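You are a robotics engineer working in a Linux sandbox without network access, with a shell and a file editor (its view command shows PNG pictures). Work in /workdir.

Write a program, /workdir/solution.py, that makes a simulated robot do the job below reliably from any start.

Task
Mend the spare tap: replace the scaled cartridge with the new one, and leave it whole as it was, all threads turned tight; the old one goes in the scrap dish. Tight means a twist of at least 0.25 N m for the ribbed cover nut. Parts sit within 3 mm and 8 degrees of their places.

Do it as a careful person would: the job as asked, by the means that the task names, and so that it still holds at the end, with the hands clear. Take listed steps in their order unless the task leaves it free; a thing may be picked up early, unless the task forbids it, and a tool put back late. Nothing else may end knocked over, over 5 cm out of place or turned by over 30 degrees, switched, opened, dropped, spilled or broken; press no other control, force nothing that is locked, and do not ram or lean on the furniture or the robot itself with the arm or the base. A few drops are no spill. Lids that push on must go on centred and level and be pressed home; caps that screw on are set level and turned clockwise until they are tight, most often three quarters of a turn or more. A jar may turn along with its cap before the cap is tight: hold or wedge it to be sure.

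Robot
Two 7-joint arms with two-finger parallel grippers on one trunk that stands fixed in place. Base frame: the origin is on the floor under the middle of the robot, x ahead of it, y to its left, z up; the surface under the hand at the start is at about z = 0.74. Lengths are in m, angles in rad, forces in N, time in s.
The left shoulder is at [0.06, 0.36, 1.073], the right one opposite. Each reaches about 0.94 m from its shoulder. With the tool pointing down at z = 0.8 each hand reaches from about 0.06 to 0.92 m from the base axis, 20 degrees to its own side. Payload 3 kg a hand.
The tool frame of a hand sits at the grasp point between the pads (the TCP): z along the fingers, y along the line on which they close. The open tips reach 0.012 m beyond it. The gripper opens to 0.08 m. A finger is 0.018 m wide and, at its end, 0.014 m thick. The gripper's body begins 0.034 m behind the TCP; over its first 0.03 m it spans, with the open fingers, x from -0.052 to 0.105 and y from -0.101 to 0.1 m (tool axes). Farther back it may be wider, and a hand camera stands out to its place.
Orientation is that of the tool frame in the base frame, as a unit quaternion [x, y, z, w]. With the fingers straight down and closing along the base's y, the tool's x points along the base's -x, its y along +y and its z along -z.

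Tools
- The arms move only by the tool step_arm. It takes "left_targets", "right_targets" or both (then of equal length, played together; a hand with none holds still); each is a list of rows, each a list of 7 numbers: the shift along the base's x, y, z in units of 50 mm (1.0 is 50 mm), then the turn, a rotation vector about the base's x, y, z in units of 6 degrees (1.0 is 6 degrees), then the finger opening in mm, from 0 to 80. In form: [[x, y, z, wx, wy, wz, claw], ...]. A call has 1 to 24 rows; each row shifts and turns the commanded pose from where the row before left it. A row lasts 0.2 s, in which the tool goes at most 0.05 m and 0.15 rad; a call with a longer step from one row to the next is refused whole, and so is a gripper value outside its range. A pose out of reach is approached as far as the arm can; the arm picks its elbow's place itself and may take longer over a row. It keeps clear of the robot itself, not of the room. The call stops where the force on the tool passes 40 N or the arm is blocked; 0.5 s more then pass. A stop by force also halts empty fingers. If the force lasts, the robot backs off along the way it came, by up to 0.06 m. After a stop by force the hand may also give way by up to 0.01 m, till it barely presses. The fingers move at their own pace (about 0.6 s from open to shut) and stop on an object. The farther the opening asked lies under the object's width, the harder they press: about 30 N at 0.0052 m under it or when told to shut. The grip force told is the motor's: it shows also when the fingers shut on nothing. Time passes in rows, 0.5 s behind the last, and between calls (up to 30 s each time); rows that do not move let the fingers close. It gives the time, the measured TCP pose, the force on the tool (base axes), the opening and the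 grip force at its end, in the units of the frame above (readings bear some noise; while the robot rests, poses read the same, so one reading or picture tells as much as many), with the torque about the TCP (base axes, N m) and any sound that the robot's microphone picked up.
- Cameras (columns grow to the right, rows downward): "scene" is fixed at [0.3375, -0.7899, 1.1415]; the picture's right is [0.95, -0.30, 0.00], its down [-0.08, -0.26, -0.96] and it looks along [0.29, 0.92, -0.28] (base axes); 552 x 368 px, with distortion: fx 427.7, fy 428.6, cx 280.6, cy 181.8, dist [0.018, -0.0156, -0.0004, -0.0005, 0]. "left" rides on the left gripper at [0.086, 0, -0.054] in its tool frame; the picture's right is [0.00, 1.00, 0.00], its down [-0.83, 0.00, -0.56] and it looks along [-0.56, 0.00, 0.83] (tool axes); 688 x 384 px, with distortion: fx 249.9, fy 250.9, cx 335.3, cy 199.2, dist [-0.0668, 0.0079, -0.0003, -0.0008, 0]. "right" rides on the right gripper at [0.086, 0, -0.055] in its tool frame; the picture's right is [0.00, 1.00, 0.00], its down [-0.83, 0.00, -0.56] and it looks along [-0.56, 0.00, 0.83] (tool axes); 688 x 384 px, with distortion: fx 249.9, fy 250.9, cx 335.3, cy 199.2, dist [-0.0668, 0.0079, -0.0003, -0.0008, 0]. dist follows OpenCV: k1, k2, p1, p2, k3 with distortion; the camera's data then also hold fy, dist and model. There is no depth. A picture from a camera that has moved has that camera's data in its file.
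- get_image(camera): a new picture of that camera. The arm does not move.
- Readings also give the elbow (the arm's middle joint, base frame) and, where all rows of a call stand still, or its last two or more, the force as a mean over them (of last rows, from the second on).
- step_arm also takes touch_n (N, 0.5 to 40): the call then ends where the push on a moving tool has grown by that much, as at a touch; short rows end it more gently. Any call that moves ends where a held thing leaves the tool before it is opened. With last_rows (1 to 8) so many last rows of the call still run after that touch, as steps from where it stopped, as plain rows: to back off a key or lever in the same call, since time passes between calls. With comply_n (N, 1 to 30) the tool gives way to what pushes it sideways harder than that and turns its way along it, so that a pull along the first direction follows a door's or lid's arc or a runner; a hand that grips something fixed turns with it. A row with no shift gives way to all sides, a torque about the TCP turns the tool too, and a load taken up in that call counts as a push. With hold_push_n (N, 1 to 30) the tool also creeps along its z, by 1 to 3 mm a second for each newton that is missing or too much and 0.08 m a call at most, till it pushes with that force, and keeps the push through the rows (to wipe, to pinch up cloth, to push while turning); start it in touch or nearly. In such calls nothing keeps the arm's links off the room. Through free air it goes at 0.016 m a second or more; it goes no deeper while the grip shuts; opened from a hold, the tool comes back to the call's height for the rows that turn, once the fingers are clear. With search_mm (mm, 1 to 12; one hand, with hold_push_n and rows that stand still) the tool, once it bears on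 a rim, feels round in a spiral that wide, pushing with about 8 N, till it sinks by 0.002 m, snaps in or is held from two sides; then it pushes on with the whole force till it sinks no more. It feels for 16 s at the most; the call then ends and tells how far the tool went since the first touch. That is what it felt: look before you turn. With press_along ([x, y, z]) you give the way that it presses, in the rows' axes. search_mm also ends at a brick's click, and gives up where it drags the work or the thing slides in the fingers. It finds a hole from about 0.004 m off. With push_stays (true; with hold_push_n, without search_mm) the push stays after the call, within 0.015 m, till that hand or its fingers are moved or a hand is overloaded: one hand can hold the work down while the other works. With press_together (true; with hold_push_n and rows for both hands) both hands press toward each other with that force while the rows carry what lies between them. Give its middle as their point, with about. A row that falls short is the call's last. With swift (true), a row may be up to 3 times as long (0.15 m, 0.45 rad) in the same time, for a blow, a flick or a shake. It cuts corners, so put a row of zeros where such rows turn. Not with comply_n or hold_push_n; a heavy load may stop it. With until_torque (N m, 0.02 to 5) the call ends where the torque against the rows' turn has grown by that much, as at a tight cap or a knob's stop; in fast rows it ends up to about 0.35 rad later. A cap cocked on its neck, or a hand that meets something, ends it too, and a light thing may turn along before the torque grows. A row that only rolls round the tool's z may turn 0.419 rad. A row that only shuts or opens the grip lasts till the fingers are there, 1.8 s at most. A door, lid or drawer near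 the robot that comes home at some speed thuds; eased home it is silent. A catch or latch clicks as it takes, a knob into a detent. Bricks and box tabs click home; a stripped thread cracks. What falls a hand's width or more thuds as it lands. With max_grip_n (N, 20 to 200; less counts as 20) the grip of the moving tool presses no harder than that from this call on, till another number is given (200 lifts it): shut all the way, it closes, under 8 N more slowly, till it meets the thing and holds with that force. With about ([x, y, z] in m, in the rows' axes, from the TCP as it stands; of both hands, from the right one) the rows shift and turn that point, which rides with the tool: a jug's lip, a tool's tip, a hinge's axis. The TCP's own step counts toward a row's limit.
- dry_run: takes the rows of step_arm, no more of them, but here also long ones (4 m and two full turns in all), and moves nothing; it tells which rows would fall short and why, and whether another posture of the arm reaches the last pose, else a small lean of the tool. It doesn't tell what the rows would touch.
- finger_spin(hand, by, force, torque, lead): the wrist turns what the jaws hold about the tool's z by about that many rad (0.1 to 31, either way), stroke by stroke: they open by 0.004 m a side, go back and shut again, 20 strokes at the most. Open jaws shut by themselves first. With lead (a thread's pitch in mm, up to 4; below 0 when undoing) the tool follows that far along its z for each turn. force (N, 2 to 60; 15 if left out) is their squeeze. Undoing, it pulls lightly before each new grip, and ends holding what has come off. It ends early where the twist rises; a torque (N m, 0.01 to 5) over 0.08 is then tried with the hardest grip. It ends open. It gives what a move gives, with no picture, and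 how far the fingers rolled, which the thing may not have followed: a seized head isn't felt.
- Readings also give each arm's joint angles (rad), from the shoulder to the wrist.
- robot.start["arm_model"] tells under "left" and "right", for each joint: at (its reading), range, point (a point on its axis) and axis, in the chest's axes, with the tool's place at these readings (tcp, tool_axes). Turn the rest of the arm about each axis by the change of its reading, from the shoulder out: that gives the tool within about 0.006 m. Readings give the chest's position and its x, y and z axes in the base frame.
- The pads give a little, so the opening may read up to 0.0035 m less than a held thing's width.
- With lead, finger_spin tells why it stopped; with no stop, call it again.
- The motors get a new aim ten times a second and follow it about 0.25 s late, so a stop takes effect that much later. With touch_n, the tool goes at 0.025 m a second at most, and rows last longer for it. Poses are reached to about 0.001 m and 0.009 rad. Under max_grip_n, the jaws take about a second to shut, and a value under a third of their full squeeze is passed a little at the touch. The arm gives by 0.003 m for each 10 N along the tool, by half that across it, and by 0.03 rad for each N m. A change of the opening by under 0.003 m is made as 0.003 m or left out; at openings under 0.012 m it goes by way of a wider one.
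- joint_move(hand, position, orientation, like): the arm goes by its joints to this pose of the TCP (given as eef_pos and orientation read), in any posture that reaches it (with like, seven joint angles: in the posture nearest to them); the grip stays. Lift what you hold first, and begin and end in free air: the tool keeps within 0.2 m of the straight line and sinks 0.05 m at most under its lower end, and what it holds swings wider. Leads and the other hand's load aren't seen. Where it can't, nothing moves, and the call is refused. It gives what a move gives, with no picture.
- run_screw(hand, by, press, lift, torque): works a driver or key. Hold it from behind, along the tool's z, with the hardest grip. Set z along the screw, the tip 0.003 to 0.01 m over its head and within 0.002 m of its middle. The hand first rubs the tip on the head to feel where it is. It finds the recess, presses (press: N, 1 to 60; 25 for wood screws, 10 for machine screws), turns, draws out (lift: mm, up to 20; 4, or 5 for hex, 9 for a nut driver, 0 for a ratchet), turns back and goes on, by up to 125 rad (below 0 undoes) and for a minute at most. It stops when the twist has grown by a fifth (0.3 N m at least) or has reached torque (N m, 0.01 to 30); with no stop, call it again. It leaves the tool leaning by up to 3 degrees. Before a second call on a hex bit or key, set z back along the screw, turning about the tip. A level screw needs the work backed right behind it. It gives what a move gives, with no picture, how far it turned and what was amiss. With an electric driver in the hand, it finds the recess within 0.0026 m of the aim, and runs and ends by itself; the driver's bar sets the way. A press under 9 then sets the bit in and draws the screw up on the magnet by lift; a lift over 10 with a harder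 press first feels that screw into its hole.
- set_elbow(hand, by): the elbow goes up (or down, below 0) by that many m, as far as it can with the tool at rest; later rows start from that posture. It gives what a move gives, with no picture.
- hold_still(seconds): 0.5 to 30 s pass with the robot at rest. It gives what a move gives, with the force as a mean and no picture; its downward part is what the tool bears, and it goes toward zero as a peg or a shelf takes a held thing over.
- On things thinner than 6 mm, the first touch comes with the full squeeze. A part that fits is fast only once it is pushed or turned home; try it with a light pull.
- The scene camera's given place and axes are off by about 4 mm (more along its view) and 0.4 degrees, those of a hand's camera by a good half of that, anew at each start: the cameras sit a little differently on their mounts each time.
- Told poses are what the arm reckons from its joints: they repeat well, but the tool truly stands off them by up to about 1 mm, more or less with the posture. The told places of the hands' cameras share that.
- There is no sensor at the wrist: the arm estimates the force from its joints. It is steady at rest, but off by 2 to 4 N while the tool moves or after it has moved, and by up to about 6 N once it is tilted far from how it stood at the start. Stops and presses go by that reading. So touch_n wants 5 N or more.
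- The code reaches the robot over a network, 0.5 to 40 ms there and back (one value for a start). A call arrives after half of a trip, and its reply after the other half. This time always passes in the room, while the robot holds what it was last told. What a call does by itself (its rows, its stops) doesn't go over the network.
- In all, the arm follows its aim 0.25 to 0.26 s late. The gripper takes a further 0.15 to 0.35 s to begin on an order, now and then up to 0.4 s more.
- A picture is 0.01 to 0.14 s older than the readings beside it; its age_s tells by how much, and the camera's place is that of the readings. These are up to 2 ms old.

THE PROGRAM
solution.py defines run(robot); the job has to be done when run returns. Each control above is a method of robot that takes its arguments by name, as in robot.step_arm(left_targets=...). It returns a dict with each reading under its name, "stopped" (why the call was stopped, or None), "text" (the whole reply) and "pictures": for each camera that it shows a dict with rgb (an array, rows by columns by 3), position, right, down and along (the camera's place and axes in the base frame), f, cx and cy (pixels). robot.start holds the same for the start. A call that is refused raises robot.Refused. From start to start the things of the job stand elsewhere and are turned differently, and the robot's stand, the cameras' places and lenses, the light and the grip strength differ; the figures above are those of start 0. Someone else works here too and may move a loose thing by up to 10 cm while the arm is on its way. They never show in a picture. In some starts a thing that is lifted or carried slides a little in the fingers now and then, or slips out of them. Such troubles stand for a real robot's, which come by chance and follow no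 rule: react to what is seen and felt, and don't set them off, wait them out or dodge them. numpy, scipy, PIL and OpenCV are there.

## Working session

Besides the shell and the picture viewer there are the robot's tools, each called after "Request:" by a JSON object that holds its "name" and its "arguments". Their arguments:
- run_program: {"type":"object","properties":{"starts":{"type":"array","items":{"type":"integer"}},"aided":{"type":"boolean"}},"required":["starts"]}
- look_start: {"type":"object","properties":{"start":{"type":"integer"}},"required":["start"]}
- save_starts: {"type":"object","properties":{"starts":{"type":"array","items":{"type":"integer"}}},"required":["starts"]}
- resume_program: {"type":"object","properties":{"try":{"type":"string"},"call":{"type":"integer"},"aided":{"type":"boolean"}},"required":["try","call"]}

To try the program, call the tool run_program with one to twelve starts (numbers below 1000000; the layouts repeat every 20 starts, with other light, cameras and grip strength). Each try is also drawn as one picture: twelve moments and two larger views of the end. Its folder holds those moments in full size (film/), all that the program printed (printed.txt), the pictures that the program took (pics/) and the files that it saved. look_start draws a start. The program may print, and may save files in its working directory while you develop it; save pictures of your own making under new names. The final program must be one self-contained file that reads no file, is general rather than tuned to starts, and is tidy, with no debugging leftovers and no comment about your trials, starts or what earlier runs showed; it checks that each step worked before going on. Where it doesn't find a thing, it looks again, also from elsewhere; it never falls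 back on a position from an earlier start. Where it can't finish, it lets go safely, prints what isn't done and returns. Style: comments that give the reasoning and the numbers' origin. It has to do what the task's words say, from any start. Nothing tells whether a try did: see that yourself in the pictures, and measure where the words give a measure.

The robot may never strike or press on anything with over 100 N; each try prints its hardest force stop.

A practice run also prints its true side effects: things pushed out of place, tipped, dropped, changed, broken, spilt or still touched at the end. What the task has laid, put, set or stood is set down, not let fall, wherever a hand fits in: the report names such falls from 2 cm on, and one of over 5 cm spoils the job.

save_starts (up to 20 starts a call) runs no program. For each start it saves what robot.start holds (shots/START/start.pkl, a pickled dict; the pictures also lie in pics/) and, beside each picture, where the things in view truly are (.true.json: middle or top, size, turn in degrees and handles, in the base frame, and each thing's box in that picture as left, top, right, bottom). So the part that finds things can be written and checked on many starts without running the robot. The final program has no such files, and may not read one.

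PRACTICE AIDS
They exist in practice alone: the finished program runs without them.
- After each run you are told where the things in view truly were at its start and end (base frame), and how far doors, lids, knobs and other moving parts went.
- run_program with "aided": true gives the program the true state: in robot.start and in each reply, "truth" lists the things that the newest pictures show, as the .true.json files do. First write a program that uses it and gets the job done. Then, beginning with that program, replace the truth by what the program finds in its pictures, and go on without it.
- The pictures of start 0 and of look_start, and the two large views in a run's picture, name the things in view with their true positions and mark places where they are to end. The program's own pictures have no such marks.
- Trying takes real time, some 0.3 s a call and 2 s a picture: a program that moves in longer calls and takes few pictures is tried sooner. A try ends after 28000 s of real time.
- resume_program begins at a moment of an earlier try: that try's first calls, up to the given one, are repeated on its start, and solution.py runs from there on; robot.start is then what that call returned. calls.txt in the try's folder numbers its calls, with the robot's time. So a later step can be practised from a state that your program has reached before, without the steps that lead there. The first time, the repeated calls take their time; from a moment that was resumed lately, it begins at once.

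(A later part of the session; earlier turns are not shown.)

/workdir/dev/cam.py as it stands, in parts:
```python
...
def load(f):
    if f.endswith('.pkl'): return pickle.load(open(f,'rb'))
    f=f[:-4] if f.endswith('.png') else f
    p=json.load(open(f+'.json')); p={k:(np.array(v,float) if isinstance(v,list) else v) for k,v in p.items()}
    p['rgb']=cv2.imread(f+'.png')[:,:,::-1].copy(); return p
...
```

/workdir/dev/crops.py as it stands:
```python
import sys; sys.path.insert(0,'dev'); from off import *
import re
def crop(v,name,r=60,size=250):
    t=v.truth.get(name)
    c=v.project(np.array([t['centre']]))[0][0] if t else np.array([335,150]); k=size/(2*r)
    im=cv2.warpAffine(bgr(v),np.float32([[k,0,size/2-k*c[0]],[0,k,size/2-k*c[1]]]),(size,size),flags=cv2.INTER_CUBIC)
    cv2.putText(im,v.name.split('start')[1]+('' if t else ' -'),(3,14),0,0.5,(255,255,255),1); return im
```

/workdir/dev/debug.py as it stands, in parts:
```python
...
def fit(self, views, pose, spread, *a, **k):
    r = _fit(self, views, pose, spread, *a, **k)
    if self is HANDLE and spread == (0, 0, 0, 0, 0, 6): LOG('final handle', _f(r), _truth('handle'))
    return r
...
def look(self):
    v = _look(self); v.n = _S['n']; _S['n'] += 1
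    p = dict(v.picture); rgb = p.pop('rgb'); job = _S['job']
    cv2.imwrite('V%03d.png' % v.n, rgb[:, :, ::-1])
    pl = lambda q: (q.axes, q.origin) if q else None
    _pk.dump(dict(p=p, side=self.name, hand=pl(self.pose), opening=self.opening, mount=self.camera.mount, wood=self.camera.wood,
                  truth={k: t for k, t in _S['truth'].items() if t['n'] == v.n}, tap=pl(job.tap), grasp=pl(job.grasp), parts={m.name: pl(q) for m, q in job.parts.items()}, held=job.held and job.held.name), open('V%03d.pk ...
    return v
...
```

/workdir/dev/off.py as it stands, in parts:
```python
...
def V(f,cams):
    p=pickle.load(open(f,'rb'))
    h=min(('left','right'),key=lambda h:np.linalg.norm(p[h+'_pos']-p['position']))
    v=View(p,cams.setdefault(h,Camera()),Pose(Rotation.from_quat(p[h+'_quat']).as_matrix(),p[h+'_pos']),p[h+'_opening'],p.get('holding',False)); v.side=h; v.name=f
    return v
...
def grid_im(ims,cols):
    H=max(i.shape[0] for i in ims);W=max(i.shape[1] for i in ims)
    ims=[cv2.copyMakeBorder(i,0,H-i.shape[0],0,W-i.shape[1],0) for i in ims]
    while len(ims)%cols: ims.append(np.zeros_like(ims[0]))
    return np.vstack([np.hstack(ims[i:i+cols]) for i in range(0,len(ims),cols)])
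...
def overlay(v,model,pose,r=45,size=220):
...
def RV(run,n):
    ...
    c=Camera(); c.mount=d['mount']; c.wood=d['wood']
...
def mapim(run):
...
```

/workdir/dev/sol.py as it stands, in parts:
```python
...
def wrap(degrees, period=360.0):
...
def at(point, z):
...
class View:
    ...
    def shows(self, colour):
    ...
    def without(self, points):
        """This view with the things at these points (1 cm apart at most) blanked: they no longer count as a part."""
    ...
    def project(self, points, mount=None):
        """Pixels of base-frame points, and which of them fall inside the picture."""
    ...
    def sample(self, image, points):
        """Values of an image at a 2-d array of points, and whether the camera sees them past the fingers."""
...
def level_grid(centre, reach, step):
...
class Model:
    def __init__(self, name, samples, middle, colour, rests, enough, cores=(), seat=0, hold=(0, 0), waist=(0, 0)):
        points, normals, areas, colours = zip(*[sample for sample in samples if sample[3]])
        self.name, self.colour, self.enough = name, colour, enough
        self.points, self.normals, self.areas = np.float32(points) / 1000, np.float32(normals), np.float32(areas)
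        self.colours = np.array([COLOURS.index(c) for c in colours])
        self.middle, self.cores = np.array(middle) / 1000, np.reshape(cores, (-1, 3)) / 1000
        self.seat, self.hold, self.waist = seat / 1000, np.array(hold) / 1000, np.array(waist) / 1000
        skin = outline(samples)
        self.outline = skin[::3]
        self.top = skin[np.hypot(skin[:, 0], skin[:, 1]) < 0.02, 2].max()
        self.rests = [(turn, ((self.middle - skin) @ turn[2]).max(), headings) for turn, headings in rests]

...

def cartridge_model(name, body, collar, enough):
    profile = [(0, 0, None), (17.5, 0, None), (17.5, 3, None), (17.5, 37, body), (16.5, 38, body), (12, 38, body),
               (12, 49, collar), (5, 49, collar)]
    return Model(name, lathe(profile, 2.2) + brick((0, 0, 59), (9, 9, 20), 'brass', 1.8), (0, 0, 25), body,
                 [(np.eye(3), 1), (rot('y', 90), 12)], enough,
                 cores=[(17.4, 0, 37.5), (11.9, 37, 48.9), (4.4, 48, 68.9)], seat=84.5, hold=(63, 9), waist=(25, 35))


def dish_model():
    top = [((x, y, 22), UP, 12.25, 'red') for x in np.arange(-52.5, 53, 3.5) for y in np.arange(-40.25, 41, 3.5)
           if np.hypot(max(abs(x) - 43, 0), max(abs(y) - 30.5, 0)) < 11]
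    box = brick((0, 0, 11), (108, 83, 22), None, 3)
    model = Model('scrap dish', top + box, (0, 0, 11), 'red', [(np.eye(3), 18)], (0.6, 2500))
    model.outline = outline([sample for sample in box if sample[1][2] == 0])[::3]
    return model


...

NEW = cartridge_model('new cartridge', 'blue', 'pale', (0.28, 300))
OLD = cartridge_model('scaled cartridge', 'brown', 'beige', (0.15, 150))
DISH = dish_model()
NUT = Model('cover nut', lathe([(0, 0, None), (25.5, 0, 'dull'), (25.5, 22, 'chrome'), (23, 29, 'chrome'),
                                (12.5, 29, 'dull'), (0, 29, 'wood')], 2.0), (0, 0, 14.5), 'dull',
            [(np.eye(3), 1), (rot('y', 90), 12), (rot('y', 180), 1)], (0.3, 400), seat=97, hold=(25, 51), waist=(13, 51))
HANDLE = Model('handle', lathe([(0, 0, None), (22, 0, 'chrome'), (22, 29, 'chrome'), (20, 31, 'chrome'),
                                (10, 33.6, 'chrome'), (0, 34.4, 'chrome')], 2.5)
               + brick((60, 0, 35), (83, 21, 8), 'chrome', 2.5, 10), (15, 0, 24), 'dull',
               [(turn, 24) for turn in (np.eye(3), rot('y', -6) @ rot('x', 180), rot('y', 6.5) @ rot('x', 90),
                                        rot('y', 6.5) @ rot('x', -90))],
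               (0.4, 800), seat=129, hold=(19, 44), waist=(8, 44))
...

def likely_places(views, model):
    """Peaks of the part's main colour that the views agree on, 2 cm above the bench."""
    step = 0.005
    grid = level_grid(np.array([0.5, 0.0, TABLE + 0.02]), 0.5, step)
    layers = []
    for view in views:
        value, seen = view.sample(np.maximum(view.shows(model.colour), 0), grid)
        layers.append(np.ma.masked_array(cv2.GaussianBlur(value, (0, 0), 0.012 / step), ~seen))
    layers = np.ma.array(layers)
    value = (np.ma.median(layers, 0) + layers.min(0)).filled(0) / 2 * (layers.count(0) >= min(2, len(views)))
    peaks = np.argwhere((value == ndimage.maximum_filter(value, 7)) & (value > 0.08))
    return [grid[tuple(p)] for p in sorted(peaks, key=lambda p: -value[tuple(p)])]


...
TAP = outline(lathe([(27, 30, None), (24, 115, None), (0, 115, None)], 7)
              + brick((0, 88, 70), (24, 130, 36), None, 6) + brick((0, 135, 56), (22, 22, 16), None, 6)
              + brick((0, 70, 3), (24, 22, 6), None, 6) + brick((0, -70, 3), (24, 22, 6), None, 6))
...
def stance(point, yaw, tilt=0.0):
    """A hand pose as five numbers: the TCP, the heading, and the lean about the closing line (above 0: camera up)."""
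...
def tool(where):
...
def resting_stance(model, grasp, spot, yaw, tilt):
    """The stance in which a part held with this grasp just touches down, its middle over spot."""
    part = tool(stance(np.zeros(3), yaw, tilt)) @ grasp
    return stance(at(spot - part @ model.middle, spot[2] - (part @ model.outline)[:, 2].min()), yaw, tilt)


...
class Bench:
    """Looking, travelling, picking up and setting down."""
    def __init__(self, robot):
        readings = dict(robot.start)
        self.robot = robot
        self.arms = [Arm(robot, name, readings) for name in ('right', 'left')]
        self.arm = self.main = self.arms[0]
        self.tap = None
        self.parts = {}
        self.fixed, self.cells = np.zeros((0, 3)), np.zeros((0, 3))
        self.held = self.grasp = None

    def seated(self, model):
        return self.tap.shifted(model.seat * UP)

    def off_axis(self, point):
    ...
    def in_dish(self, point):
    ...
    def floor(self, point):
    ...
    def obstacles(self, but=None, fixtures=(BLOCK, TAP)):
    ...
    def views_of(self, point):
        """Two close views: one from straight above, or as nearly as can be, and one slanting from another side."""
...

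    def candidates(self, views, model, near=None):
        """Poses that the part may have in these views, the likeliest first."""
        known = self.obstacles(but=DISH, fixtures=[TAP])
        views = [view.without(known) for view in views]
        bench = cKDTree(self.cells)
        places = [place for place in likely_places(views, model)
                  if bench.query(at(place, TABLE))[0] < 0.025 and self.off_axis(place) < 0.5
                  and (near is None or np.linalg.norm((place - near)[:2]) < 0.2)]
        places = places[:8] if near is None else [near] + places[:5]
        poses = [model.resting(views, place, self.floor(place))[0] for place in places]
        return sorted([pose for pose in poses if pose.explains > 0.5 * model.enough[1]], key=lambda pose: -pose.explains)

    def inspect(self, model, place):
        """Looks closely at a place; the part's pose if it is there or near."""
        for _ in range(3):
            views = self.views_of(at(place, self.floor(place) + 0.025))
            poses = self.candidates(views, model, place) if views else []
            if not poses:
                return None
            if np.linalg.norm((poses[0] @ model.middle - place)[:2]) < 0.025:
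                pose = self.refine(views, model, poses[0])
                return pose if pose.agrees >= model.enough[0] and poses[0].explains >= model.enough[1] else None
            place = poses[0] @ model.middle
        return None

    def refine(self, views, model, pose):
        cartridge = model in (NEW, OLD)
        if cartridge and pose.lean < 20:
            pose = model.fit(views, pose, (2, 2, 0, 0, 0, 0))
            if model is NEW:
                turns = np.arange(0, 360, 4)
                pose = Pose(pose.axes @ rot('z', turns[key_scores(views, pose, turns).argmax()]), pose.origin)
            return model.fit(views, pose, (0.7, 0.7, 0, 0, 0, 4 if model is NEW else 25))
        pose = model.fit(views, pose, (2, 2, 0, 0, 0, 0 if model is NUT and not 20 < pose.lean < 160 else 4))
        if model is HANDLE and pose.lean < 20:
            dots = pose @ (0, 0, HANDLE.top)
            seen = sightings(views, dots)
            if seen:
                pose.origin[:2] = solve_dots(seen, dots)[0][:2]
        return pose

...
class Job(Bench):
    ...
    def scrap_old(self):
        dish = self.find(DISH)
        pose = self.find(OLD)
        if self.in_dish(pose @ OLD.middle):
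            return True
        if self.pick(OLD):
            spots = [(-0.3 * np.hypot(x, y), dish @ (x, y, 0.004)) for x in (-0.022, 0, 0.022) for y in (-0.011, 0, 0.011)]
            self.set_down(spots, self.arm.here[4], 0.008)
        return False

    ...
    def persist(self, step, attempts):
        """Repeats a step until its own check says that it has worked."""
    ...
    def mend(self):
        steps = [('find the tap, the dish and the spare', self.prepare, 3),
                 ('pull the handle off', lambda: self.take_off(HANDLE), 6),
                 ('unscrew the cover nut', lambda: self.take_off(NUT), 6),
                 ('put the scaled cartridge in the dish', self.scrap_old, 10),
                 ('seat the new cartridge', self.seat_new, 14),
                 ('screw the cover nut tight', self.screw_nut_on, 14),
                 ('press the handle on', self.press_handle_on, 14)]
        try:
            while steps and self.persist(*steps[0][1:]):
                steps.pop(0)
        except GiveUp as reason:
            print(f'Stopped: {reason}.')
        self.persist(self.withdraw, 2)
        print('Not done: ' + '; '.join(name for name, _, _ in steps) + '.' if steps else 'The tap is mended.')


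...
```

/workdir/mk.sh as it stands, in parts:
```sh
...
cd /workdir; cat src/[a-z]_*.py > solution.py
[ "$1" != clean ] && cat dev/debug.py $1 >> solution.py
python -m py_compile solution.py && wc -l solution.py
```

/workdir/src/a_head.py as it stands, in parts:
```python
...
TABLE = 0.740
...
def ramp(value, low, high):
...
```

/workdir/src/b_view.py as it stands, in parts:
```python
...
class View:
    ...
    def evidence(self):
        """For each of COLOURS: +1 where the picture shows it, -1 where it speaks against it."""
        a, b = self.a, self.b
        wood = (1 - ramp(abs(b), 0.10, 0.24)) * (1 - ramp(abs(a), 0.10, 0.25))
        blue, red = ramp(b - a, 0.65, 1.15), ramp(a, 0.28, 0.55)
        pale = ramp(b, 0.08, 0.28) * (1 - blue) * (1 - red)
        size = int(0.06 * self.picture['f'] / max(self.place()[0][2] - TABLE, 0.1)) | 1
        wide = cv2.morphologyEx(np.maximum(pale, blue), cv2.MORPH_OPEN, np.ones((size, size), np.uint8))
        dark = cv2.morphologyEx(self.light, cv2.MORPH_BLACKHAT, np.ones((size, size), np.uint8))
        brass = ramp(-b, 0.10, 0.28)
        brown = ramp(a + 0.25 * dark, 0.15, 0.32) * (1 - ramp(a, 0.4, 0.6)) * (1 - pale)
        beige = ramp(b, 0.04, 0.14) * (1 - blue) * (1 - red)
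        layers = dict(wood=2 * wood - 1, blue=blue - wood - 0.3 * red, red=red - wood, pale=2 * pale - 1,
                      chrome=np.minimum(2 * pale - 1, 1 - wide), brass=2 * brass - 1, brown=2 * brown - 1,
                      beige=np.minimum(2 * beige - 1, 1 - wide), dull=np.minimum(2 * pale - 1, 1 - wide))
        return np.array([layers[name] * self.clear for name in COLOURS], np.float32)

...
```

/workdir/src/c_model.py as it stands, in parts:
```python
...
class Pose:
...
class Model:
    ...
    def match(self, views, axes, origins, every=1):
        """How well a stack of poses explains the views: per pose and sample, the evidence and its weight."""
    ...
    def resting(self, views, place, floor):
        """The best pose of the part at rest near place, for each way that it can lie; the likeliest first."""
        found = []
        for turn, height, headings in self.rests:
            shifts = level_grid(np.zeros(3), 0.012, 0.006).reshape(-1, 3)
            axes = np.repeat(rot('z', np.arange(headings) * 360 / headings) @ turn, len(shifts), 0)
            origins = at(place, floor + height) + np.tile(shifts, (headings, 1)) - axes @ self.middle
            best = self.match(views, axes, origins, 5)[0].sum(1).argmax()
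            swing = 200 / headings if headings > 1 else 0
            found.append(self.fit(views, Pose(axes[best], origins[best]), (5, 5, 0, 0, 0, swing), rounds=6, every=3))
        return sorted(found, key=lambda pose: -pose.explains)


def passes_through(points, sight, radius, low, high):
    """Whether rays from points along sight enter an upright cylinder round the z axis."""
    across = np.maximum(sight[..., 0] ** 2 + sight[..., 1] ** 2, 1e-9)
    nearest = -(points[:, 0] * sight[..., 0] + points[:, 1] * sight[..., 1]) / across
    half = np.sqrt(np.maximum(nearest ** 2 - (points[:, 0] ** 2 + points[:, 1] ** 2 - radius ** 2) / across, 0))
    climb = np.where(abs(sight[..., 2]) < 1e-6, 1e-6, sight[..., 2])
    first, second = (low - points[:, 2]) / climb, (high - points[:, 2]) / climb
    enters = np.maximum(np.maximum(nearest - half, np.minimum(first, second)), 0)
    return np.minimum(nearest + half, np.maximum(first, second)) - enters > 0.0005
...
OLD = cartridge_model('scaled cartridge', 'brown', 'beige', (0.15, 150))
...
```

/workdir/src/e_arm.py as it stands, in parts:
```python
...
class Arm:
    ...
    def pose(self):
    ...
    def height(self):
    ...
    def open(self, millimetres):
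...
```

View /workdir/v/a.png

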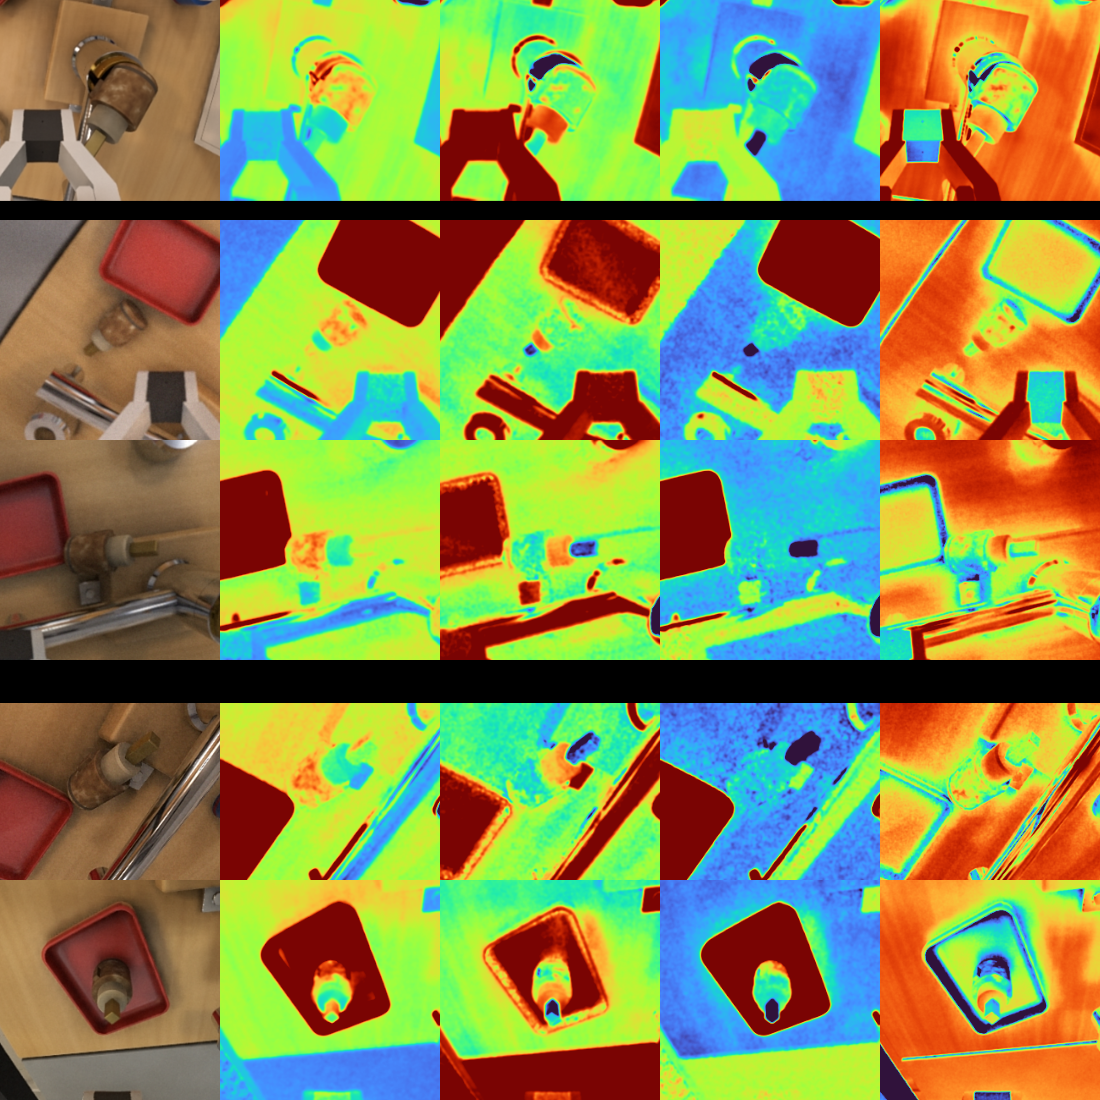

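```bash
cd /workdir && cat > dev/ed.py <<'EOF'
A='src/e_arm.py'; F='src/f_bench.py'; G='src/g_job.py'; B='src/b_view.py'; C='src/c_model.py'; D='dev/debug.py'; H='src/a_head.py'; M='src/d_map.py'
def sub(f, a, b):
    s = open(f).read(); assert s.count(a) == 1, (f, a, s.count(a)); open(f, 'w').write(s.replace(a, b))
def cut(f, a, b, new):
    s = open(f).read(); assert s.count(a) == 1, (f, a, s.count(a)); i = s.index(a); j = s.index(b, i); open(f, 'w').write(s[:i] + new + s[j:])
EOF
python - <<'EOF'
exec(open('dev/ed.py').read())
cut(B, "        dark = cv2.morphologyEx(self.light", "        return np.array([layers", """        brass = ramp(-a - b, 0.03, 0.15)
        brown = ramp(a + 0.5 * b, 0.02, 0.10) * (1 - red) * (1 - ramp(b, 0.15, 0.3))
        beige = ramp(b - a, 0.06, 0.2) * (1 - ramp(b - a, 0.42, 0.6)) * (1 - red) * (1 - brass)
        layers = dict(wood=2 * wood - 1, blue=blue - wood - 0.3 * red, red=red - wood, pale=2 * pale - 1,
                      chrome=np.minimum(2 * pale - 1, 1 - wide), dull=np.minimum(2 * pale - 1, 1 - wide),
                      brass=2 * brass - 1, beige=np.minimum(2 * beige - 1, 1 - wide),
                      brown=0.7 * brown - 0.2 - 0.8 * np.maximum(red, pale))
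""")
sub(C, """        return sorted(found, key=lambda pose: -pose.explains)
""", """        return sorted(found, key=lambda pose: -pose.explains)

    def tumbled(self, views, place):
        \"\"\"The best pose near place when the part may lean on something: any turn, any height.\"\"\"
        random = np.random.default_rng(0)
        axes = Rotation.random(6000, random).as_matrix()
        origins = place + random.normal(0, (0.009, 0.009, 0.014), (len(axes), 3)) - axes @ self.middle
        best = np.argsort(-self.match(views, axes, origins, 11)[0].sum(1))[:5]
        found = [self.fit(views, Pose(axes[k], origins[k]), (5, 5, 7, 15, 15, 15), rounds=8, every=5) for k in best]
        return self.fit(views, max(found, key=lambda pose: pose.explains), (2, 2, 3, 5, 5, 5), every=2)
""")
EOF
python - <<'EOF'
exec(open('dev/crops.py').read())
ims=[]
cases=[(f'runs/030_start{s}',17) for s in (61,62,63,65,66)]+[(f'runs/023_start{s}',19) for s in (54,52,43)]
for r,n in cases:
    vs=[RV(r,n),RV(r,n+1)]; t=vs[0].truth['scaled cartridge']; c=np.array(t['centre'])
    t0=time.time(); rs=OLD.resting(vs,c+(0.004,0.003,0),TABLE+0.004*(t['tilt']==0)); t1=time.time(); f=OLD.tumbled(vs,c+(0.006,-0.005,-0.012)); t2=time.time()
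    P=lambda p:'l%.0f ag%.2f ex%.0f %s d%s'%(p.lean,p.agrees,p.explains,list(p.shares.values()),((p@(0,0,0.0345)-c)*1000).round())
    print(r[-2:],'T',t['tilt'],'|',P(rs[0]),'| free',P(f),'%.1f %.1f'%(t1-t0,t2-t1))
    ims+=[overlay(v,OLD,f,70,140) for v in vs]
cv2.imwrite('v/a.png',grid_im(ims,8))
EOF
```

```text
61 T 60 | l90 ag-0.69 ex-305 [-1.0, -0.09, -0.98] d[  24.  -18. -113.] | free l55 ag0.55 ex274 [0.12, 0.98] d[ 1. -0.  2.] 0.1 0.7
62 T 0 | l0 ag0.48 ex532 [0.53, 0.16, 0.76] d[ 1. -3.  0.] | free l4 ag0.49 ex533 [0.51, 0.17, 0.78] d[ 1. -3.  1.] 0.1 0.6
63 T 90 | l90 ag0.43 ex477 [0.19, 0.29, 0.82] d[-1.  2.  1.] | free l81 ag0.36 ex523 [0.07, 0.3, 0.7] d[ 3.  2. -1.] 0.1 0.6
65 T 43 | l90 ag0.03 ex229 [-0.19, 0.19, 0.08] d[ 15.   1. -31.] | free l44 ag0.44 ex670 [0.47, 0.26, 0.59] d[ 0. -2.  1.] 0.1 0.6
66 T 52 | l90 ag0.30 ex330 [0.24, 0.14, 0.51] d[  7.  -2. -17.] | free l54 ag0.44 ex568 [0.53, 0.15, 0.65] d[1. 1. 1.] 0.1 0.6
54 T 0 | l0 ag0.44 ex532 [0.31, 0.11, 0.9] d[-0.  0.  0.] | free l1 ag0.49 ex555 [0.44, 0.12, 0.9] d[-0.  0.  2.] 0.1 0.6
52 T 0 | l0 ag0.42 ex531 [0.28, 0.2, 0.79] d[1. 1. 0.] | free l2 ag0.44 ex548 [0.26, 0.24, 0.82] d[2. 0. 1.] 0.1 0.5
43 T 0 | l0 ag0.37 ex467 [0.22, 0.16, 0.73] d[-1. -1.  0.] | free l2 ag0.39 ex486 [0.26, 0.18, 0.73] d[-1. -0. -1.] 0.1 0.5
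```

View /workdir/v/a.png

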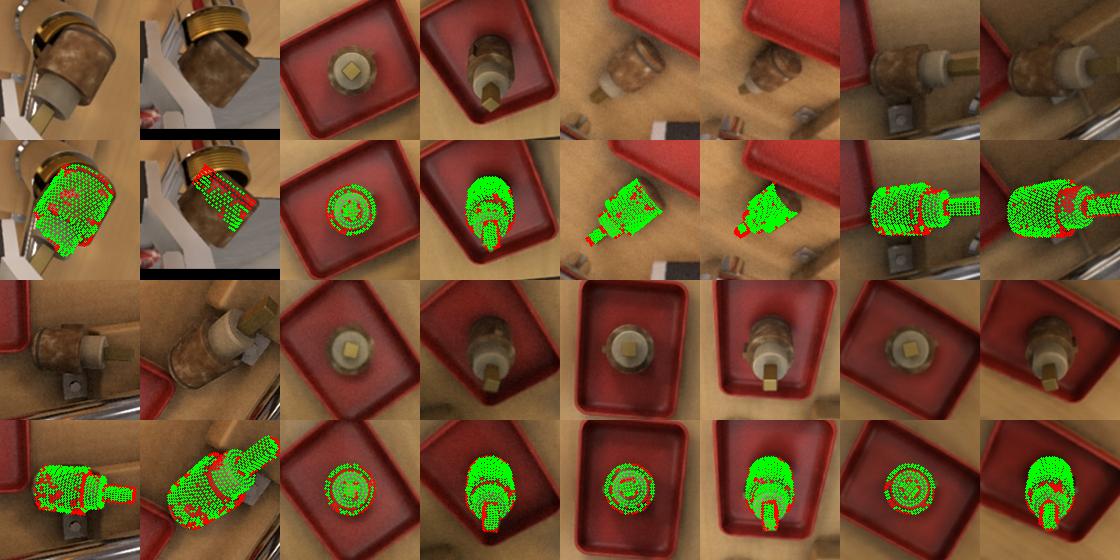

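```bash
cd /workdir && python - <<'EOF'
exec(open('dev/ed.py').read())
cut(C, "def likely_places", "    peaks = ", '''def likely_places(views, model):
    """Places, 2 cm above the bench, where the views agree on a patch of each of the part's telling colours."""
    step = 0.005
    grid = level_grid(np.array([0.5, 0.0, TABLE + 0.02]), 0.5, step)
    layers = []
    for view in views:
        samples = [view.sample(np.maximum(view.shows(colour), 0), grid) for colour in model.telling]
        value = np.min([cv2.GaussianBlur(value, (0, 0), 0.012 / step) for value, _ in samples], 0)
        layers.append(np.ma.masked_array(value * len(samples) ** 2, ~samples[0][1]))
    layers = np.ma.array(layers)
    value = (np.ma.median(layers, 0) + layers.min(0)).filled(0) / 2 * (layers.count(0) >= min(2, len(views)))
''')
sub(C, "samples, middle, colour, rests,", "samples, middle, telling, rests,")
sub(C, "self.name, self.colour, self.enough = name, colour, enough", "self.name, self.telling, self.enough = name, telling, enough")
sub(C, "def cartridge_model(name, body, collar, enough):", "def cartridge_model(name, body, collar, telling, enough):")
sub(C, "(0, 0, 25), body,", "(0, 0, 25), telling,")
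sub(C, "(0, 0, 11), 'red', [(np.eye(3), 18)], (0.6, 2500))", "(0, 0, 11), ['red'], [(np.eye(3), 18)], (0.35, 2500))")
sub(C, "'blue', 'pale', (0.28, 300))", "'blue', 'pale', ['blue'], (0.28, 300))")
sub(C, "'brown', 'beige', (0.15, 150))", "'brown', 'beige', ['beige', 'brass'], (0.22, 220))")
sub(C, "(0, 0, 14.5), 'dull',", "(0, 0, 14.5), ['dull'],")
sub(C, "(15, 0, 24), 'dull',", "(15, 0, 24), ['dull'],")
cut(F, "    def candidates(self", "    def refine(", '''    def candidates(self, views, model, near=None):
        """Poses that the part may have in these views, the likeliest first."""
        known = self.obstacles(but=DISH, fixtures=[] if model in (NEW, OLD) else [TAP])
        views = [view.without(known) for view in views]
        bench = cKDTree(self.cells)
        places = [place for place in likely_places(views, model)
                  if bench.query(at(place, TABLE))[0] < 0.025 and self.off_axis(place) < 0.5
                  and (near is None or np.linalg.norm((place - near)[:2]) < 0.2)]
        places = places[:8] if near is None else [near] + places[:5]
        poses = [model.resting(views, place, self.floor(place))[0] for place in places]
        if model in self.fallen:
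            places = [at(place, self.floor(place) + 0.028) for place in places[:4] + [self.tap.origin]]
            poses += [pose for pose in (model.tumbled(views, place) for place in places)
                      if pose.explains > 1.15 * max([rest.explains for rest in poses] + [0])
                      and (pose @ model.outline)[:, 2].min() > TABLE - 0.006]
        return sorted([pose for pose in poses if pose.explains > 0.5 * model.enough[1]], key=lambda pose: -pose.explains)

    def inspect(self, model, place):
        """Looks closely at a place; the part's pose if it is there or near."""
        for _ in range(3):
            views = self.views_of(at(place, self.floor(place) + 0.025))
            poses = self.candidates(views, model, place) if views else []
            if not poses:
                return None
            if np.linalg.norm((poses[0] @ model.middle - place)[:2]) < 0.025:
                pose = self.refine(views, model, poses[0])
                return pose if pose.agrees >= model.enough[0] and poses[0].explains >= model.enough[1] else None
            place = poses[0] @ model.middle
        return None

''')
sub(F, "        self.held = self.grasp = None\n\n    def seated", "        self.held = self.grasp = None\n        self.fallen = set()\n\n    def seated")
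sub(G, """        self.held = self.grasp = None
        for model""", """        self.fallen |= {self.held} - {None}
        self.held = self.grasp = None
        for model""")
sub(G, "        self.persist(self.withdraw, 2)\n", "        self.ready = False\n        self.persist(self.withdraw, 2)\n")
sub(D, "held=job.held and job.held.name)", "held=job.held and job.held.name, fallen=[m.name for m in job.fallen])")
EOF
cat >> dev/off.py <<'EOF'
MODELS={m.name:m for m in (NEW,OLD,NUT,HANDLE,DISH)}
TN={'cover nut':'ribbed cover nut','handle':'tap handle'}
def bench_at(run,n):
    v=RV(run,n); j=Bench.__new__(Job); j.fixed,j.cells=pickle.load(open(run+'/map.pkl','rb'))
    j.tap=Pose(*v.d['tap']); j.parts={MODELS[k]:Pose(*q) for k,q in v.d['parts'].items()}; j.fallen={MODELS[k] for k in v.d.get('fallen',[])}; j.held=None
    return j
def PP(p,m): return 'mid%s l%.0f y%.0f ag%.2f ex%.0f'%(((p@m.middle)*1000).round(),p.lean,p.yaw,p.agrees,p.explains)
EOF
python - <<'EOF'
exec(open('dev/crops.py').read())
for s in (61,62,63,65,66):
  r=f'runs/030_start{s}'
  for ns in ((17,18),range(19,27)):
    if s==62 and len(ns)>2: continue
    vs=[RV(r,n) for n in ns]; j=bench_at(r,ns[0]); j.parts.pop(OLD,None); j.fallen={OLD}; t=RV(r,17).truth['scaled cartridge']; c=np.array(t['centre'])
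    t0=time.time(); ps=j.candidates(vs,OLD,c+(0.04,0.03,0) if len(vs)==2 else None)
    print(s,len(vs),'T',c,t['tilt'],'|',*[PP(p,OLD)+';' for p in ps[:3]],'%.1fs'%(time.time()-t0))
# false positives: views in which the old cartridge is elsewhere; the spare with the new brass rule
for s in (60,61,63,65,66):
    r=f'runs/030_start{s}'; vs=[RV(r,n) for n in range(8)]; j=bench_at(r,14); j.fallen={OLD}
    L=[l for l in open(r+'/log.txt') if 'candidates' in l and 'new cartridge' in l][1]; n=int(re.search(r'V(\d+)',L).group(1))
    j.parts.pop(NEW,None); vn=[RV(r,n),RV(r,n+1)]; t=vn[0].truth['new cartridge']; p=j.refine(vn,NEW,j.candidates(vn,NEW,np.array(t['centre']))[0])
    print(s,'false',[PP(p,OLD) for p in j.candidates(vs,OLD)[:2]],'NEW',PP(p,NEW),p.shares,re.search(r'ag.*?\]',L).group(0),t['centre'],t['yaw'])
EOF
```

```text
61 2 T [0.456 0.06  0.87 ] 60 | mid[455.  67. 876.] l44 y128 ag0.54 ex258; 3.4s
61 8 T [0.456 0.06  0.87 ] 60 | mid[462.  67. 867.] l58 y61 ag0.24 ex209; 2.4s
62 2 T [ 0.375 -0.052  0.778] 0 | mid[376. -55. 769.] l0 y0 ag0.48 ex532; 1.7s
63 2 T [ 0.431 -0.226  0.756] 90 | 1.7s
63 8 T [ 0.431 -0.226  0.756] 90 | 4.9s
65 2 T [ 0.47  -0.092  0.788] 43 | 3.3s
65 8 T [ 0.47  -0.092  0.788] 43 | 2.7s
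66 2 T [0.429 0.    0.774] 52 | 3.3s
66 8 T [0.429 0.    0.774] 52 | 4.9s
60 false [] NEW mid[639. 152. 765.] l0 y-163 ag0.76 ex970 {'blue': 0.7, 'pale': 0.92, 'brass': 0.67} ag0.54 ex839 [0.71, 0.85, 0.07] [0.637, 0.151, 0.774] -74.0
61 false [] NEW mid[567. 171. 765.] l0 y-170 ag0.72 ex941 {'blue': 0.73, 'pale': 0.85, 'brass': 0.59} ag0.66 ex912 [0.74, 0.85, 0.39] [0.566, 0.173, 0.774] -93.0
63 false [] NEW mid[383. 123. 765.] l0 y-55 ag0.65 ex838 {'blue': 0.55, 'pale': 0.86, 'brass': 0.55} ag0.54 ex786 [0.56, 0.85, 0.2] [0.383, 0.121, 0.774] 32.0
65 false [] NEW mid[568. 124. 765.] l0 y38 ag0.70 ex910 {'blue': 0.66, 'pale': 0.84, 'brass': 0.61} ag0.65 ex867 [0.66, 0.82, 0.47] [0.569, 0.125, 0.774] 126.0
66 false [] NEW mid[577.  23. 765.] l0 y75 ag0.74 ex944 {'blue': 0.72, 'pale': 0.8, 'brass': 0.7} ag0.69 ex914 [0.73, 0.8, 0.54] [0.578, 0.024, 0.774] 161.0
```

```bash
cd /workdir && python - <<'EOF'
exec(open('dev/crops.py').read())
ims=[]
for s in (63,65,66):
    r=f'runs/030_start{s}'; vs=[RV(r,n) for n in (17,18)]; j=bench_at(r,17); j.parts.pop(OLD,None)
    known=j.obstacles(but=DISH,fixtures=[]); ms=[v.without(known) for v in vs]
    print(s,[(p*1000).round() for p in likely_places(vs,OLD)[:3]],[(p*1000).round() for p in likely_places(ms,OLD)[:3]], list(m.name for m in j.parts))
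    for v in vs[:1]:
        im=bgr(v); uv,ins=v.project(known)
        for q in uv[ins].astype(int): cv2.circle(im,tuple(q),1,(0,255,0),-1)
        ims.append(cv2.resize(im,None,fx=0.8,fy=0.8))
ims.append(mapim('runs/030_start65')[100:407,:550])
cv2.imwrite('v/a.png',grid_im(ims,2))
EOF
```

```text
63 [array([ 460., -230.,  760.])] [array([ 460., -230.,  760.])] ['new cartridge', 'handle', 'cover nut', 'scrap dish']
65 [array([595.,  40., 760.]), array([490., -60., 760.]), array([710.,  35., 760.])] [array([595.,  40., 760.]), array([490., -60., 760.]), array([655.,   5., 760.])] ['new cartridge', 'handle', 'cover nut', 'scrap dish']
66 [array([440.,  20., 760.]), array([625.,  40., 760.]), array([485., -10., 760.])] [array([440.,  20., 760.]), array([485., -10., 760.]), array([530.,  85., 760.])] ['new cartridge', 'handle', 'cover nut', 'scrap dish']
```

View /workdir/v/a.png

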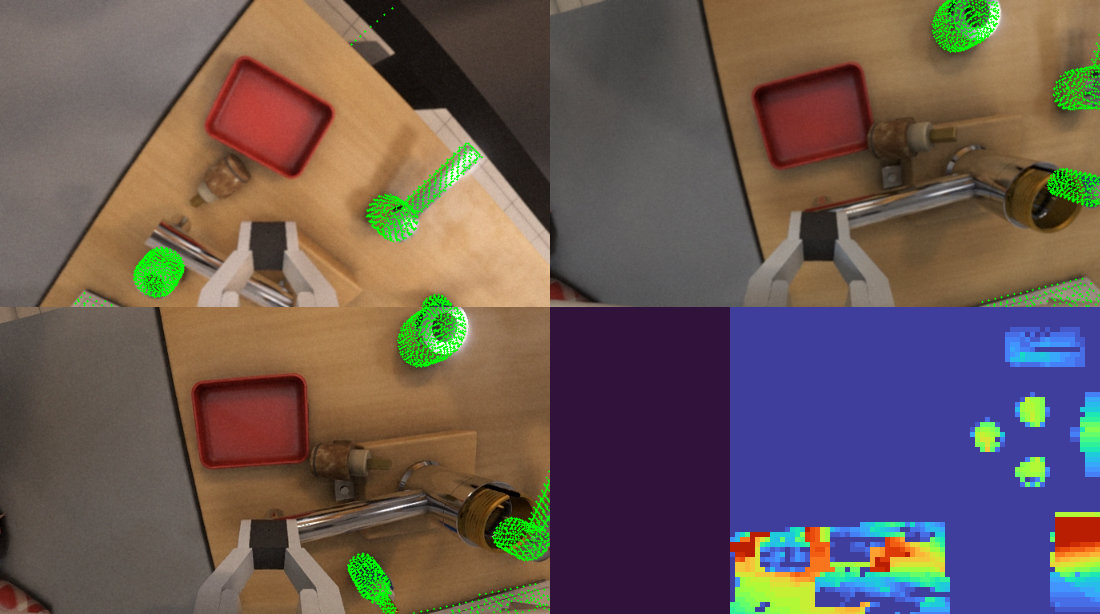

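```bash
cd /workdir && python - <<'EOF'
exec(open('dev/ed.py').read())
s=open(C).read(); s=s[:s.index("def likely_places")]+'''def likely_places(views, model, heights):
    """Points at these heights over the bench where the views agree on a patch of each of the part's telling colours."""
    step = 0.005
    grids = np.array([level_grid(np.array([0.5, 0.0, TABLE + height]), 0.5, step) for height in heights])
    values = np.zeros(grids.shape[:3])
    for value, grid in zip(values, grids):
        layers = []
        for view in views:
            samples = [view.sample(np.maximum(view.shows(colour), 0), grid) for colour in model.telling]
            patches = np.min([cv2.GaussianBlur(shown, (0, 0), 0.012 / step) for shown, _ in samples], 0)
            layers.append(np.ma.masked_array(patches * len(samples) ** 2, ~samples[0][1]))
        layers = np.ma.array(layers)
        value[:] = (np.ma.median(layers, 0) + layers.min(0)).filled(0) / 2 * (layers.count(0) >= min(2, len(views)))
    peaks = np.argwhere((values == ndimage.maximum_filter(values, 7)) & (values > 0.08))
    return [grids[tuple(peak)] for peak in sorted(peaks, key=lambda peak: -values[tuple(peak)])]
'''
open(C,'w').write(s)
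sub(F, "likely_places(views, model)", "likely_places(views, model, heights)")
sub(F, "        bench = cKDTree(self.cells)\n", "        bench, heights = cKDTree(self.cells), (0.02, 0.04, 0.06) if model in self.fallen else (0.02,)\n")
sub(F, "        places = places[:8] if near is None else [near] + places[:5]\n", "        places = places[:8] if near is None else places[:5] + [near]\n")
sub(F, "            places = [at(place, self.floor(place) + 0.028) for place in places[:4] + [self.tap.origin]]\n", "            places = places[:4] + [at(self.tap.origin, TABLE + 0.135)]\n")
sub(C, "(0, 0, 25), telling,", "(0, 0, middle), telling,")
sub(C, "collar, telling, enough):", "collar, middle, telling, enough):")
sub(C, "'pale', ['blue'],", "'pale', 25, ['blue'],")
sub(C, "'beige', ['beige', 'brass'],", "'beige', 45, ['beige', 'brass'],")
sub(C, "Rotation.random(6000, random)", "Rotation.random(9000, random)")
sub(C, "random.normal(0, (0.009, 0.009, 0.014), (len(axes), 3))", "random.normal(0, 0.011, (len(axes), 3))")
sub(F, '''just touches down, its middle over spot."""
    part = tool(stance(np.zeros(3), yaw, tilt)) @ grasp
    return stance(at(spot - part @ model.middle, spot[2] - (part @ model.outline)[:, 2].min()), yaw, tilt)''',
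'''just touches down, centred on spot."""
    points = tool(stance(np.zeros(3), yaw, tilt)) @ grasp @ model.outline
    return stance(spot - at((points.min(0) + points.max(0)) / 2, points[:, 2].min()), yaw, tilt)''')
sub(G, "self.in_dish(pose @ OLD.middle)", "self.in_dish(pose @ (0, 0, OLD.waist[0]))")
EOF
python - <<'EOF'
exec(open('dev/crops.py').read())
for r,ns in [(f'runs/030_start{s}',ns) for s in (61,62,63,65,66) for ns in ((17,18),range(19,27))]+[(f'runs/023_start{s}',(19,20)) for s in (54,52,43)]+[('runs/023_start54',range(21,29))]:
    if '62' in r and len(ns)>2: continue
    vs=[RV(r,n) for n in ns]; j=bench_at(r,ns[0]); j.parts.pop(OLD,None); j.fallen={OLD} if '030' in r else set(); t=RV(r,17).truth['scaled cartridge']; c=np.array(t['centre'])
    t0=time.time(); ps=j.candidates(vs,OLD,c+(0.04,0.03,0)*np.array('030' in r) if len(vs)==2 else None)
    print(r[-2:],len(vs),'T',c,t['tilt'],'|',*[PP(p,OLD)+';' for p in ps[:2]],'%.1fs'%(time.time()-t0))
EOF
cat > dev/newyaw.py <<'EOF'
exec(open('dev/crops.py').read())
from multiprocessing import Pool
def one(r):
    out=[]
    try: LL=[l for l in open(r+'/log.txt') if 'candidates' in l and 'new cartridge' in l and ',..' not in l.split('->')[0]]
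    except Exception: return out
    for L in LL:
        n=int(re.search(r'V(\d+)',L).group(1)); vn=[RV(r,n),RV(r,n+1)]; t=vn[0].truth.get('new cartridge')
        if not t or t['tilt']>5 or t['centre'][2]>0.78: continue
        j=Bench.__new__(Job); p=j.refine(vn,NEW,NEW.resting(vn,np.array(t['centre']),TABLE)[0])
        out.append((r[5:],n,round(wrap(p.yaw-t['yaw']+90)),round(p.agrees,2),round(np.linalg.norm(p.origin[:2]-t['centre'][:2])*1000,1)))
    return out
R=sum(Pool(8).map(one,sorted(glob.glob('runs/014_*')+glob.glob('runs/023_*')+glob.glob('runs/03[0-9]_*'))),[])
print(len(R),'yaw errors',sorted(x[2] for x in R)); print([x for x in R if abs(x[2])>5]); print('agree',min(x[3] for x in R),'pos',max(x[4] for x in R))
EOF
python dev/newyaw.py
```

```text
61 2 T [0.456 0.06  0.87 ] 60 | mid[449.  55. 883.] l52 y-26 ag0.54 ex256; mid[462.  43. 858.] l62 y-1 ag0.04 ex243; 4.8s
61 8 T [0.456 0.06  0.87 ] 60 | mid[452.  53. 877.] l58 y103 ag0.25 ex217; 12.9s
62 2 T [ 0.375 -0.052  0.778] 0 | mid[376. -55. 789.] l0 y0 ag0.48 ex532; 2.2s
63 2 T [ 0.431 -0.226  0.756] 90 | mid[ 441. -225.  757.] l90 y-10 ag0.43 ex475; 2.2s
63 8 T [ 0.431 -0.226  0.756] 90 | mid[ 441. -225.  757.] l90 y-11 ag0.08 ex117; 9.5s
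65 2 T [ 0.47  -0.092  0.788] 43 | mid[470. -87. 797.] l42 y-177 ag0.43 ex671; mid[472. -89. 787.] l90 y56 ag0.25 ex337; 4.3s
65 8 T [ 0.47  -0.092  0.788] 43 | mid[469. -87. 796.] l43 y-123 ag0.21 ex231; 13.7s
66 2 T [0.429 0.    0.774] 52 | mid[430.   9. 782.] l54 y-10 ag0.49 ex576; mid[425.   6. 787.] l90 y59 ag0.38 ex257; 4.1s
66 8 T [0.429 0.    0.774] 52 | 12.8s
54 2 T [ 0.396 -0.24   0.778] 0 | mid[ 396. -240.  789.] l0 y0 ag0.44 ex532; mid[ 396. -240.  789.] l0 y0 ag0.44 ex532; 0.2s
52 2 T [0.417 0.053 0.778] 0 | mid[418.  54. 789.] l0 y0 ag0.43 ex532; mid[418.  54. 789.] l0 y0 ag0.42 ex531; 0.2s
43 2 T [ 0.339 -0.226  0.778] 0 | mid[ 338. -227.  789.] l0 y0 ag0.37 ex472; mid[ 338. -227.  789.] l0 y0 ag0.37 ex472; 0.2s
54 8 T [ 0.396 -0.24   0.778] 0 | 0.2s
38 yaw errors [-11, -7, -7, -5, -5, -4, -3, -3, -1, -1, -1, -1, -1, 0, 0, 0, 0, 1, 1, 1, 1, 1, 2, 2, 3, 3, 4, 4, 4, 4, 4, 5, 6, 7, 8, 13, 91, 147]
[('014_start42', 15, -7, 0.69, np.float64(1.0)), ('014_start46', 15, -7, 0.72, np.float64(1.0)), ('014_start50', 15, 6, 0.76, np.float64(0.9)), ('014_start52', 22, 8, 0.65, np.float64(2.7)), ('014_start52', 24, -11, 0.74, np.float64(2.8)), ('023_start54', 13, 7, 0.73, np.float64(3.5)), ('030_start61', 13, 13, 0.72, np.float64(2.2)), ('030_start62', 26, 147, 0.7, np.float64(1.6)), ('030_start62', 38, 91, 0.75, np.float64(2.5))]
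agree 0.65 pos 3.5
```

```bash
cd /workdir && dev/L 62 335 580 175 | grep -v -E 'inspect\(|grip\(|-> False|seat_new\(\)' | head -50; python - <<'EOF'
exec(open('dev/crops.py').read())
ims=[crop(RV('runs/030_start62',n),'new cartridge',45,200) for n in (13,14,26,27,38,39)]
cv2.imwrite('v/a.png',grid_im(ims,6))
EOF
```

```text
 336 candidates([V21,V22], scaled cartridge) -> [P([375.4 -54.1 744. ] y0.0 l0.0 ag0.14 ex259 [-0.28, -0.02, 0.73]),P([375.3 -54.1 744. ] y0.0 l0.0 ag0.14 ex255 [-0.29, -0.02,
 336 -> P([375.8 -53.7 744. ] y-6.4 l0.0 ag0.16 ex280 [-0.25, -0.01, 0.75]) T[0.375, -0.052, 0.778] y-143.0 t0 z[0.744, 0.813] @V22
 341 candidates([V23,V24], new cartridge) -> [P([287.4 84.2 740. ] y0.0 l0.0 ag0.65 ex836 [0.61, 0.78, 0.56]),P([287.3 84. 740. ] y0.0 l0.0 ag0.65 ex832 [0.62, 0.77, 0.55])] 
 341 -> P([288.1 84.9 740. ] y-147.9 l0.0 ag0.66 ex863 [0.62, 0.81, 0.56]) T[0.286, 0.084, 0.774] y-57.0 t0 z[0.74, 0.809] @V24
 351 candidates([V26,V27], new cartridge) -> [P([373.5 103.9 740. ] y0.0 l0.0 ag0.68 ex1012 [0.68, 0.9, 0.46])] 
 357 candidates([V28,V29], new cartridge) -> [P([372.8 103.5 740. ] y0.0 l0.0 ag0.58 ex793 [0.55, 0.83, 0.37]),P([372.8 103.4 740. ] y0.0 l0.0 ag0.58 ex793 [0.55, 0.83, 0.37])
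 357 -> P([373.5 104. 740. ] y-147.1 l0.0 ag0.69 ex849 [0.54, 0.87, 0.67]) T[0.372, 0.103, 0.774] y-56.0 t0 z[0.74, 0.809] @V29
 374 FAKE drop new cartridge at [372.9 104.2 945.2 -57.1 0.4]
 377 << heard: thud
 378 !! seat_new Slipped()
 391 feel(new cartridge) -> -0.0069 
 400 candidates([V31,V32], new cartridge) -> [P([369.9 121.1 757.5] y87.3 l90.0 ag0.74 ex1355 [0.79, 0.94, 0.49])] 
 407 candidates([V33,V34], new cartridge) -> [P([369.7 122.2 757.5] y87.2 l90.0 ag0.78 ex1439 [0.79, 0.94, 0.62]),P([369.6 122.3 757.5] y86.9 l90.0 ag0.78 ex1439 [0.79, 0.94, 
 407 -> P([370.1 122.2 757.5] y88.0 l90.0 ag0.79 ex1444 [0.8, 0.94, 0.63]) T[0.37, 0.158, 0.758] y-2.0 t90 z[0.734, 0.783] @V34
 413 candidates([V35,V36], new cartridge) -> [P([369.7 122.5 757.5] y87.1 l90.0 ag0.78 ex1434 [0.79, 0.94, 0.62]),P([369.8 122.6 757.5] y87.2 l90.0 ag0.78 ex1434 [0.79, 0.94, 
 413 -> P([369.9 122.6 757.5] y87.2 l90.0 ag0.79 ex1439 [0.79, 0.94, 0.64]) T[0.37, 0.158, 0.758] y-2.0 t90 z[0.734, 0.783] @V36
 413 turn_over(new cartridge)
 428 set_down([[0.06738,[320. 100. 740.]],[0.05603,[340. 130. 740.]],..], 60, 1)
 439 lower([ 318.3 97. 755.5 -120. 60. ]) -> True @[ 318. 95.6 769.6 -120. 60. ] F[-0.8, -1.2, 2.4] T0.03 op35.7 g24.8
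 447 candidates([V38,V39], new cartridge) -> [P([313.5 87.3 740. ] y0.0 l0.0 ag0.68 ex898 [0.67, 0.88, 0.5]),P([313.4 87.3 740. ] y0.0 l0.0 ag0.68 ex898 [0.67, 0.88, 0.5])] 
 447 -> P([313.3 87.7 740. ] y-144.0 l0.0 ag0.63 ex876 [0.67, 0.88, 0.33]) T[0.311, 0.088, 0.774] y-103.0 t0 z[0.74, 0.809] @V39
 463 << stopped stopped in row 1 (left hand): LIMIT 40 N [0.3136, 0.0875, 0.8031]
 471 candidates([V41,V42], new cartridge) -> [P([313.5 87.5 740. ] y0.0 l0.0 ag0.67 ex868 [0.64, 0.84, 0.53]),P([313.4 87.5 740. ] y0.0 l0.0 ag0.67 ex866 [0.64, 0.84, 0.53])] 
 471 -> P([313.5 87.2 740. ] y169.6 l0.0 ag0.70 ex883 [0.63, 0.84, 0.62]) T[0.311, 0.088, 0.774] y-104.0 t0 z[0.74, 0.809] @V42
 496 lower([468.5 74. 882. -89.3 -0.3]) -> True @[468.6 73.4 888.6 -89.4 -0.1] F[0.6, -1.0, 2.2] T-0.02 op8.4 g25.4
 496 work_in([468.5 74. 888. -89.3 -0.3], 0.0015) -> 0.000601 
 509 lower([468.5 73.9 897.5 0.9 0. ]) -> True @[468.6 73.1 906.9 1.1 0.1] F[-0.4, -0.7, 1.3] T-0.14 op0.0 g20.0
 510 feel(new cartridge) -> 0.0014 
 510 screw_nut_on()
 517 candidates([V44,V45], cover nut) -> [P([560.7 219.5 740. ] y0.0 l0.0 ag0.72 ex1486 [0.47, 0.98]),P([560.7 219.5 740. ] y0.0 l0.0 ag0.72 ex1485 [0.47, 0.98])] 
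 517 -> P([560.7 219.7 740. ] y0.0 l0.0 ag0.72 ex1487 [0.47, 0.98]) T[0.56, 0.22, 0.754] y26.0 t0 z[0.74, 0.769] @V45
 550 lower([468.5 73.9 856. 20. 0. ]) -> True @[468.9 74.1 868. 20. -0.1] F[-0.7, -0.5, 1.6] T0.05 op51.0 g25.0
 560 lower([468.5 73.9 870. 0.9 0. ]) -> True @[468.5 73.1 885. 1. 0.3] F[-0.7, -0.3, 2.1] T-0.12 op39.0 g0.2
 561 feel(cover nut) -> 0.007 
```

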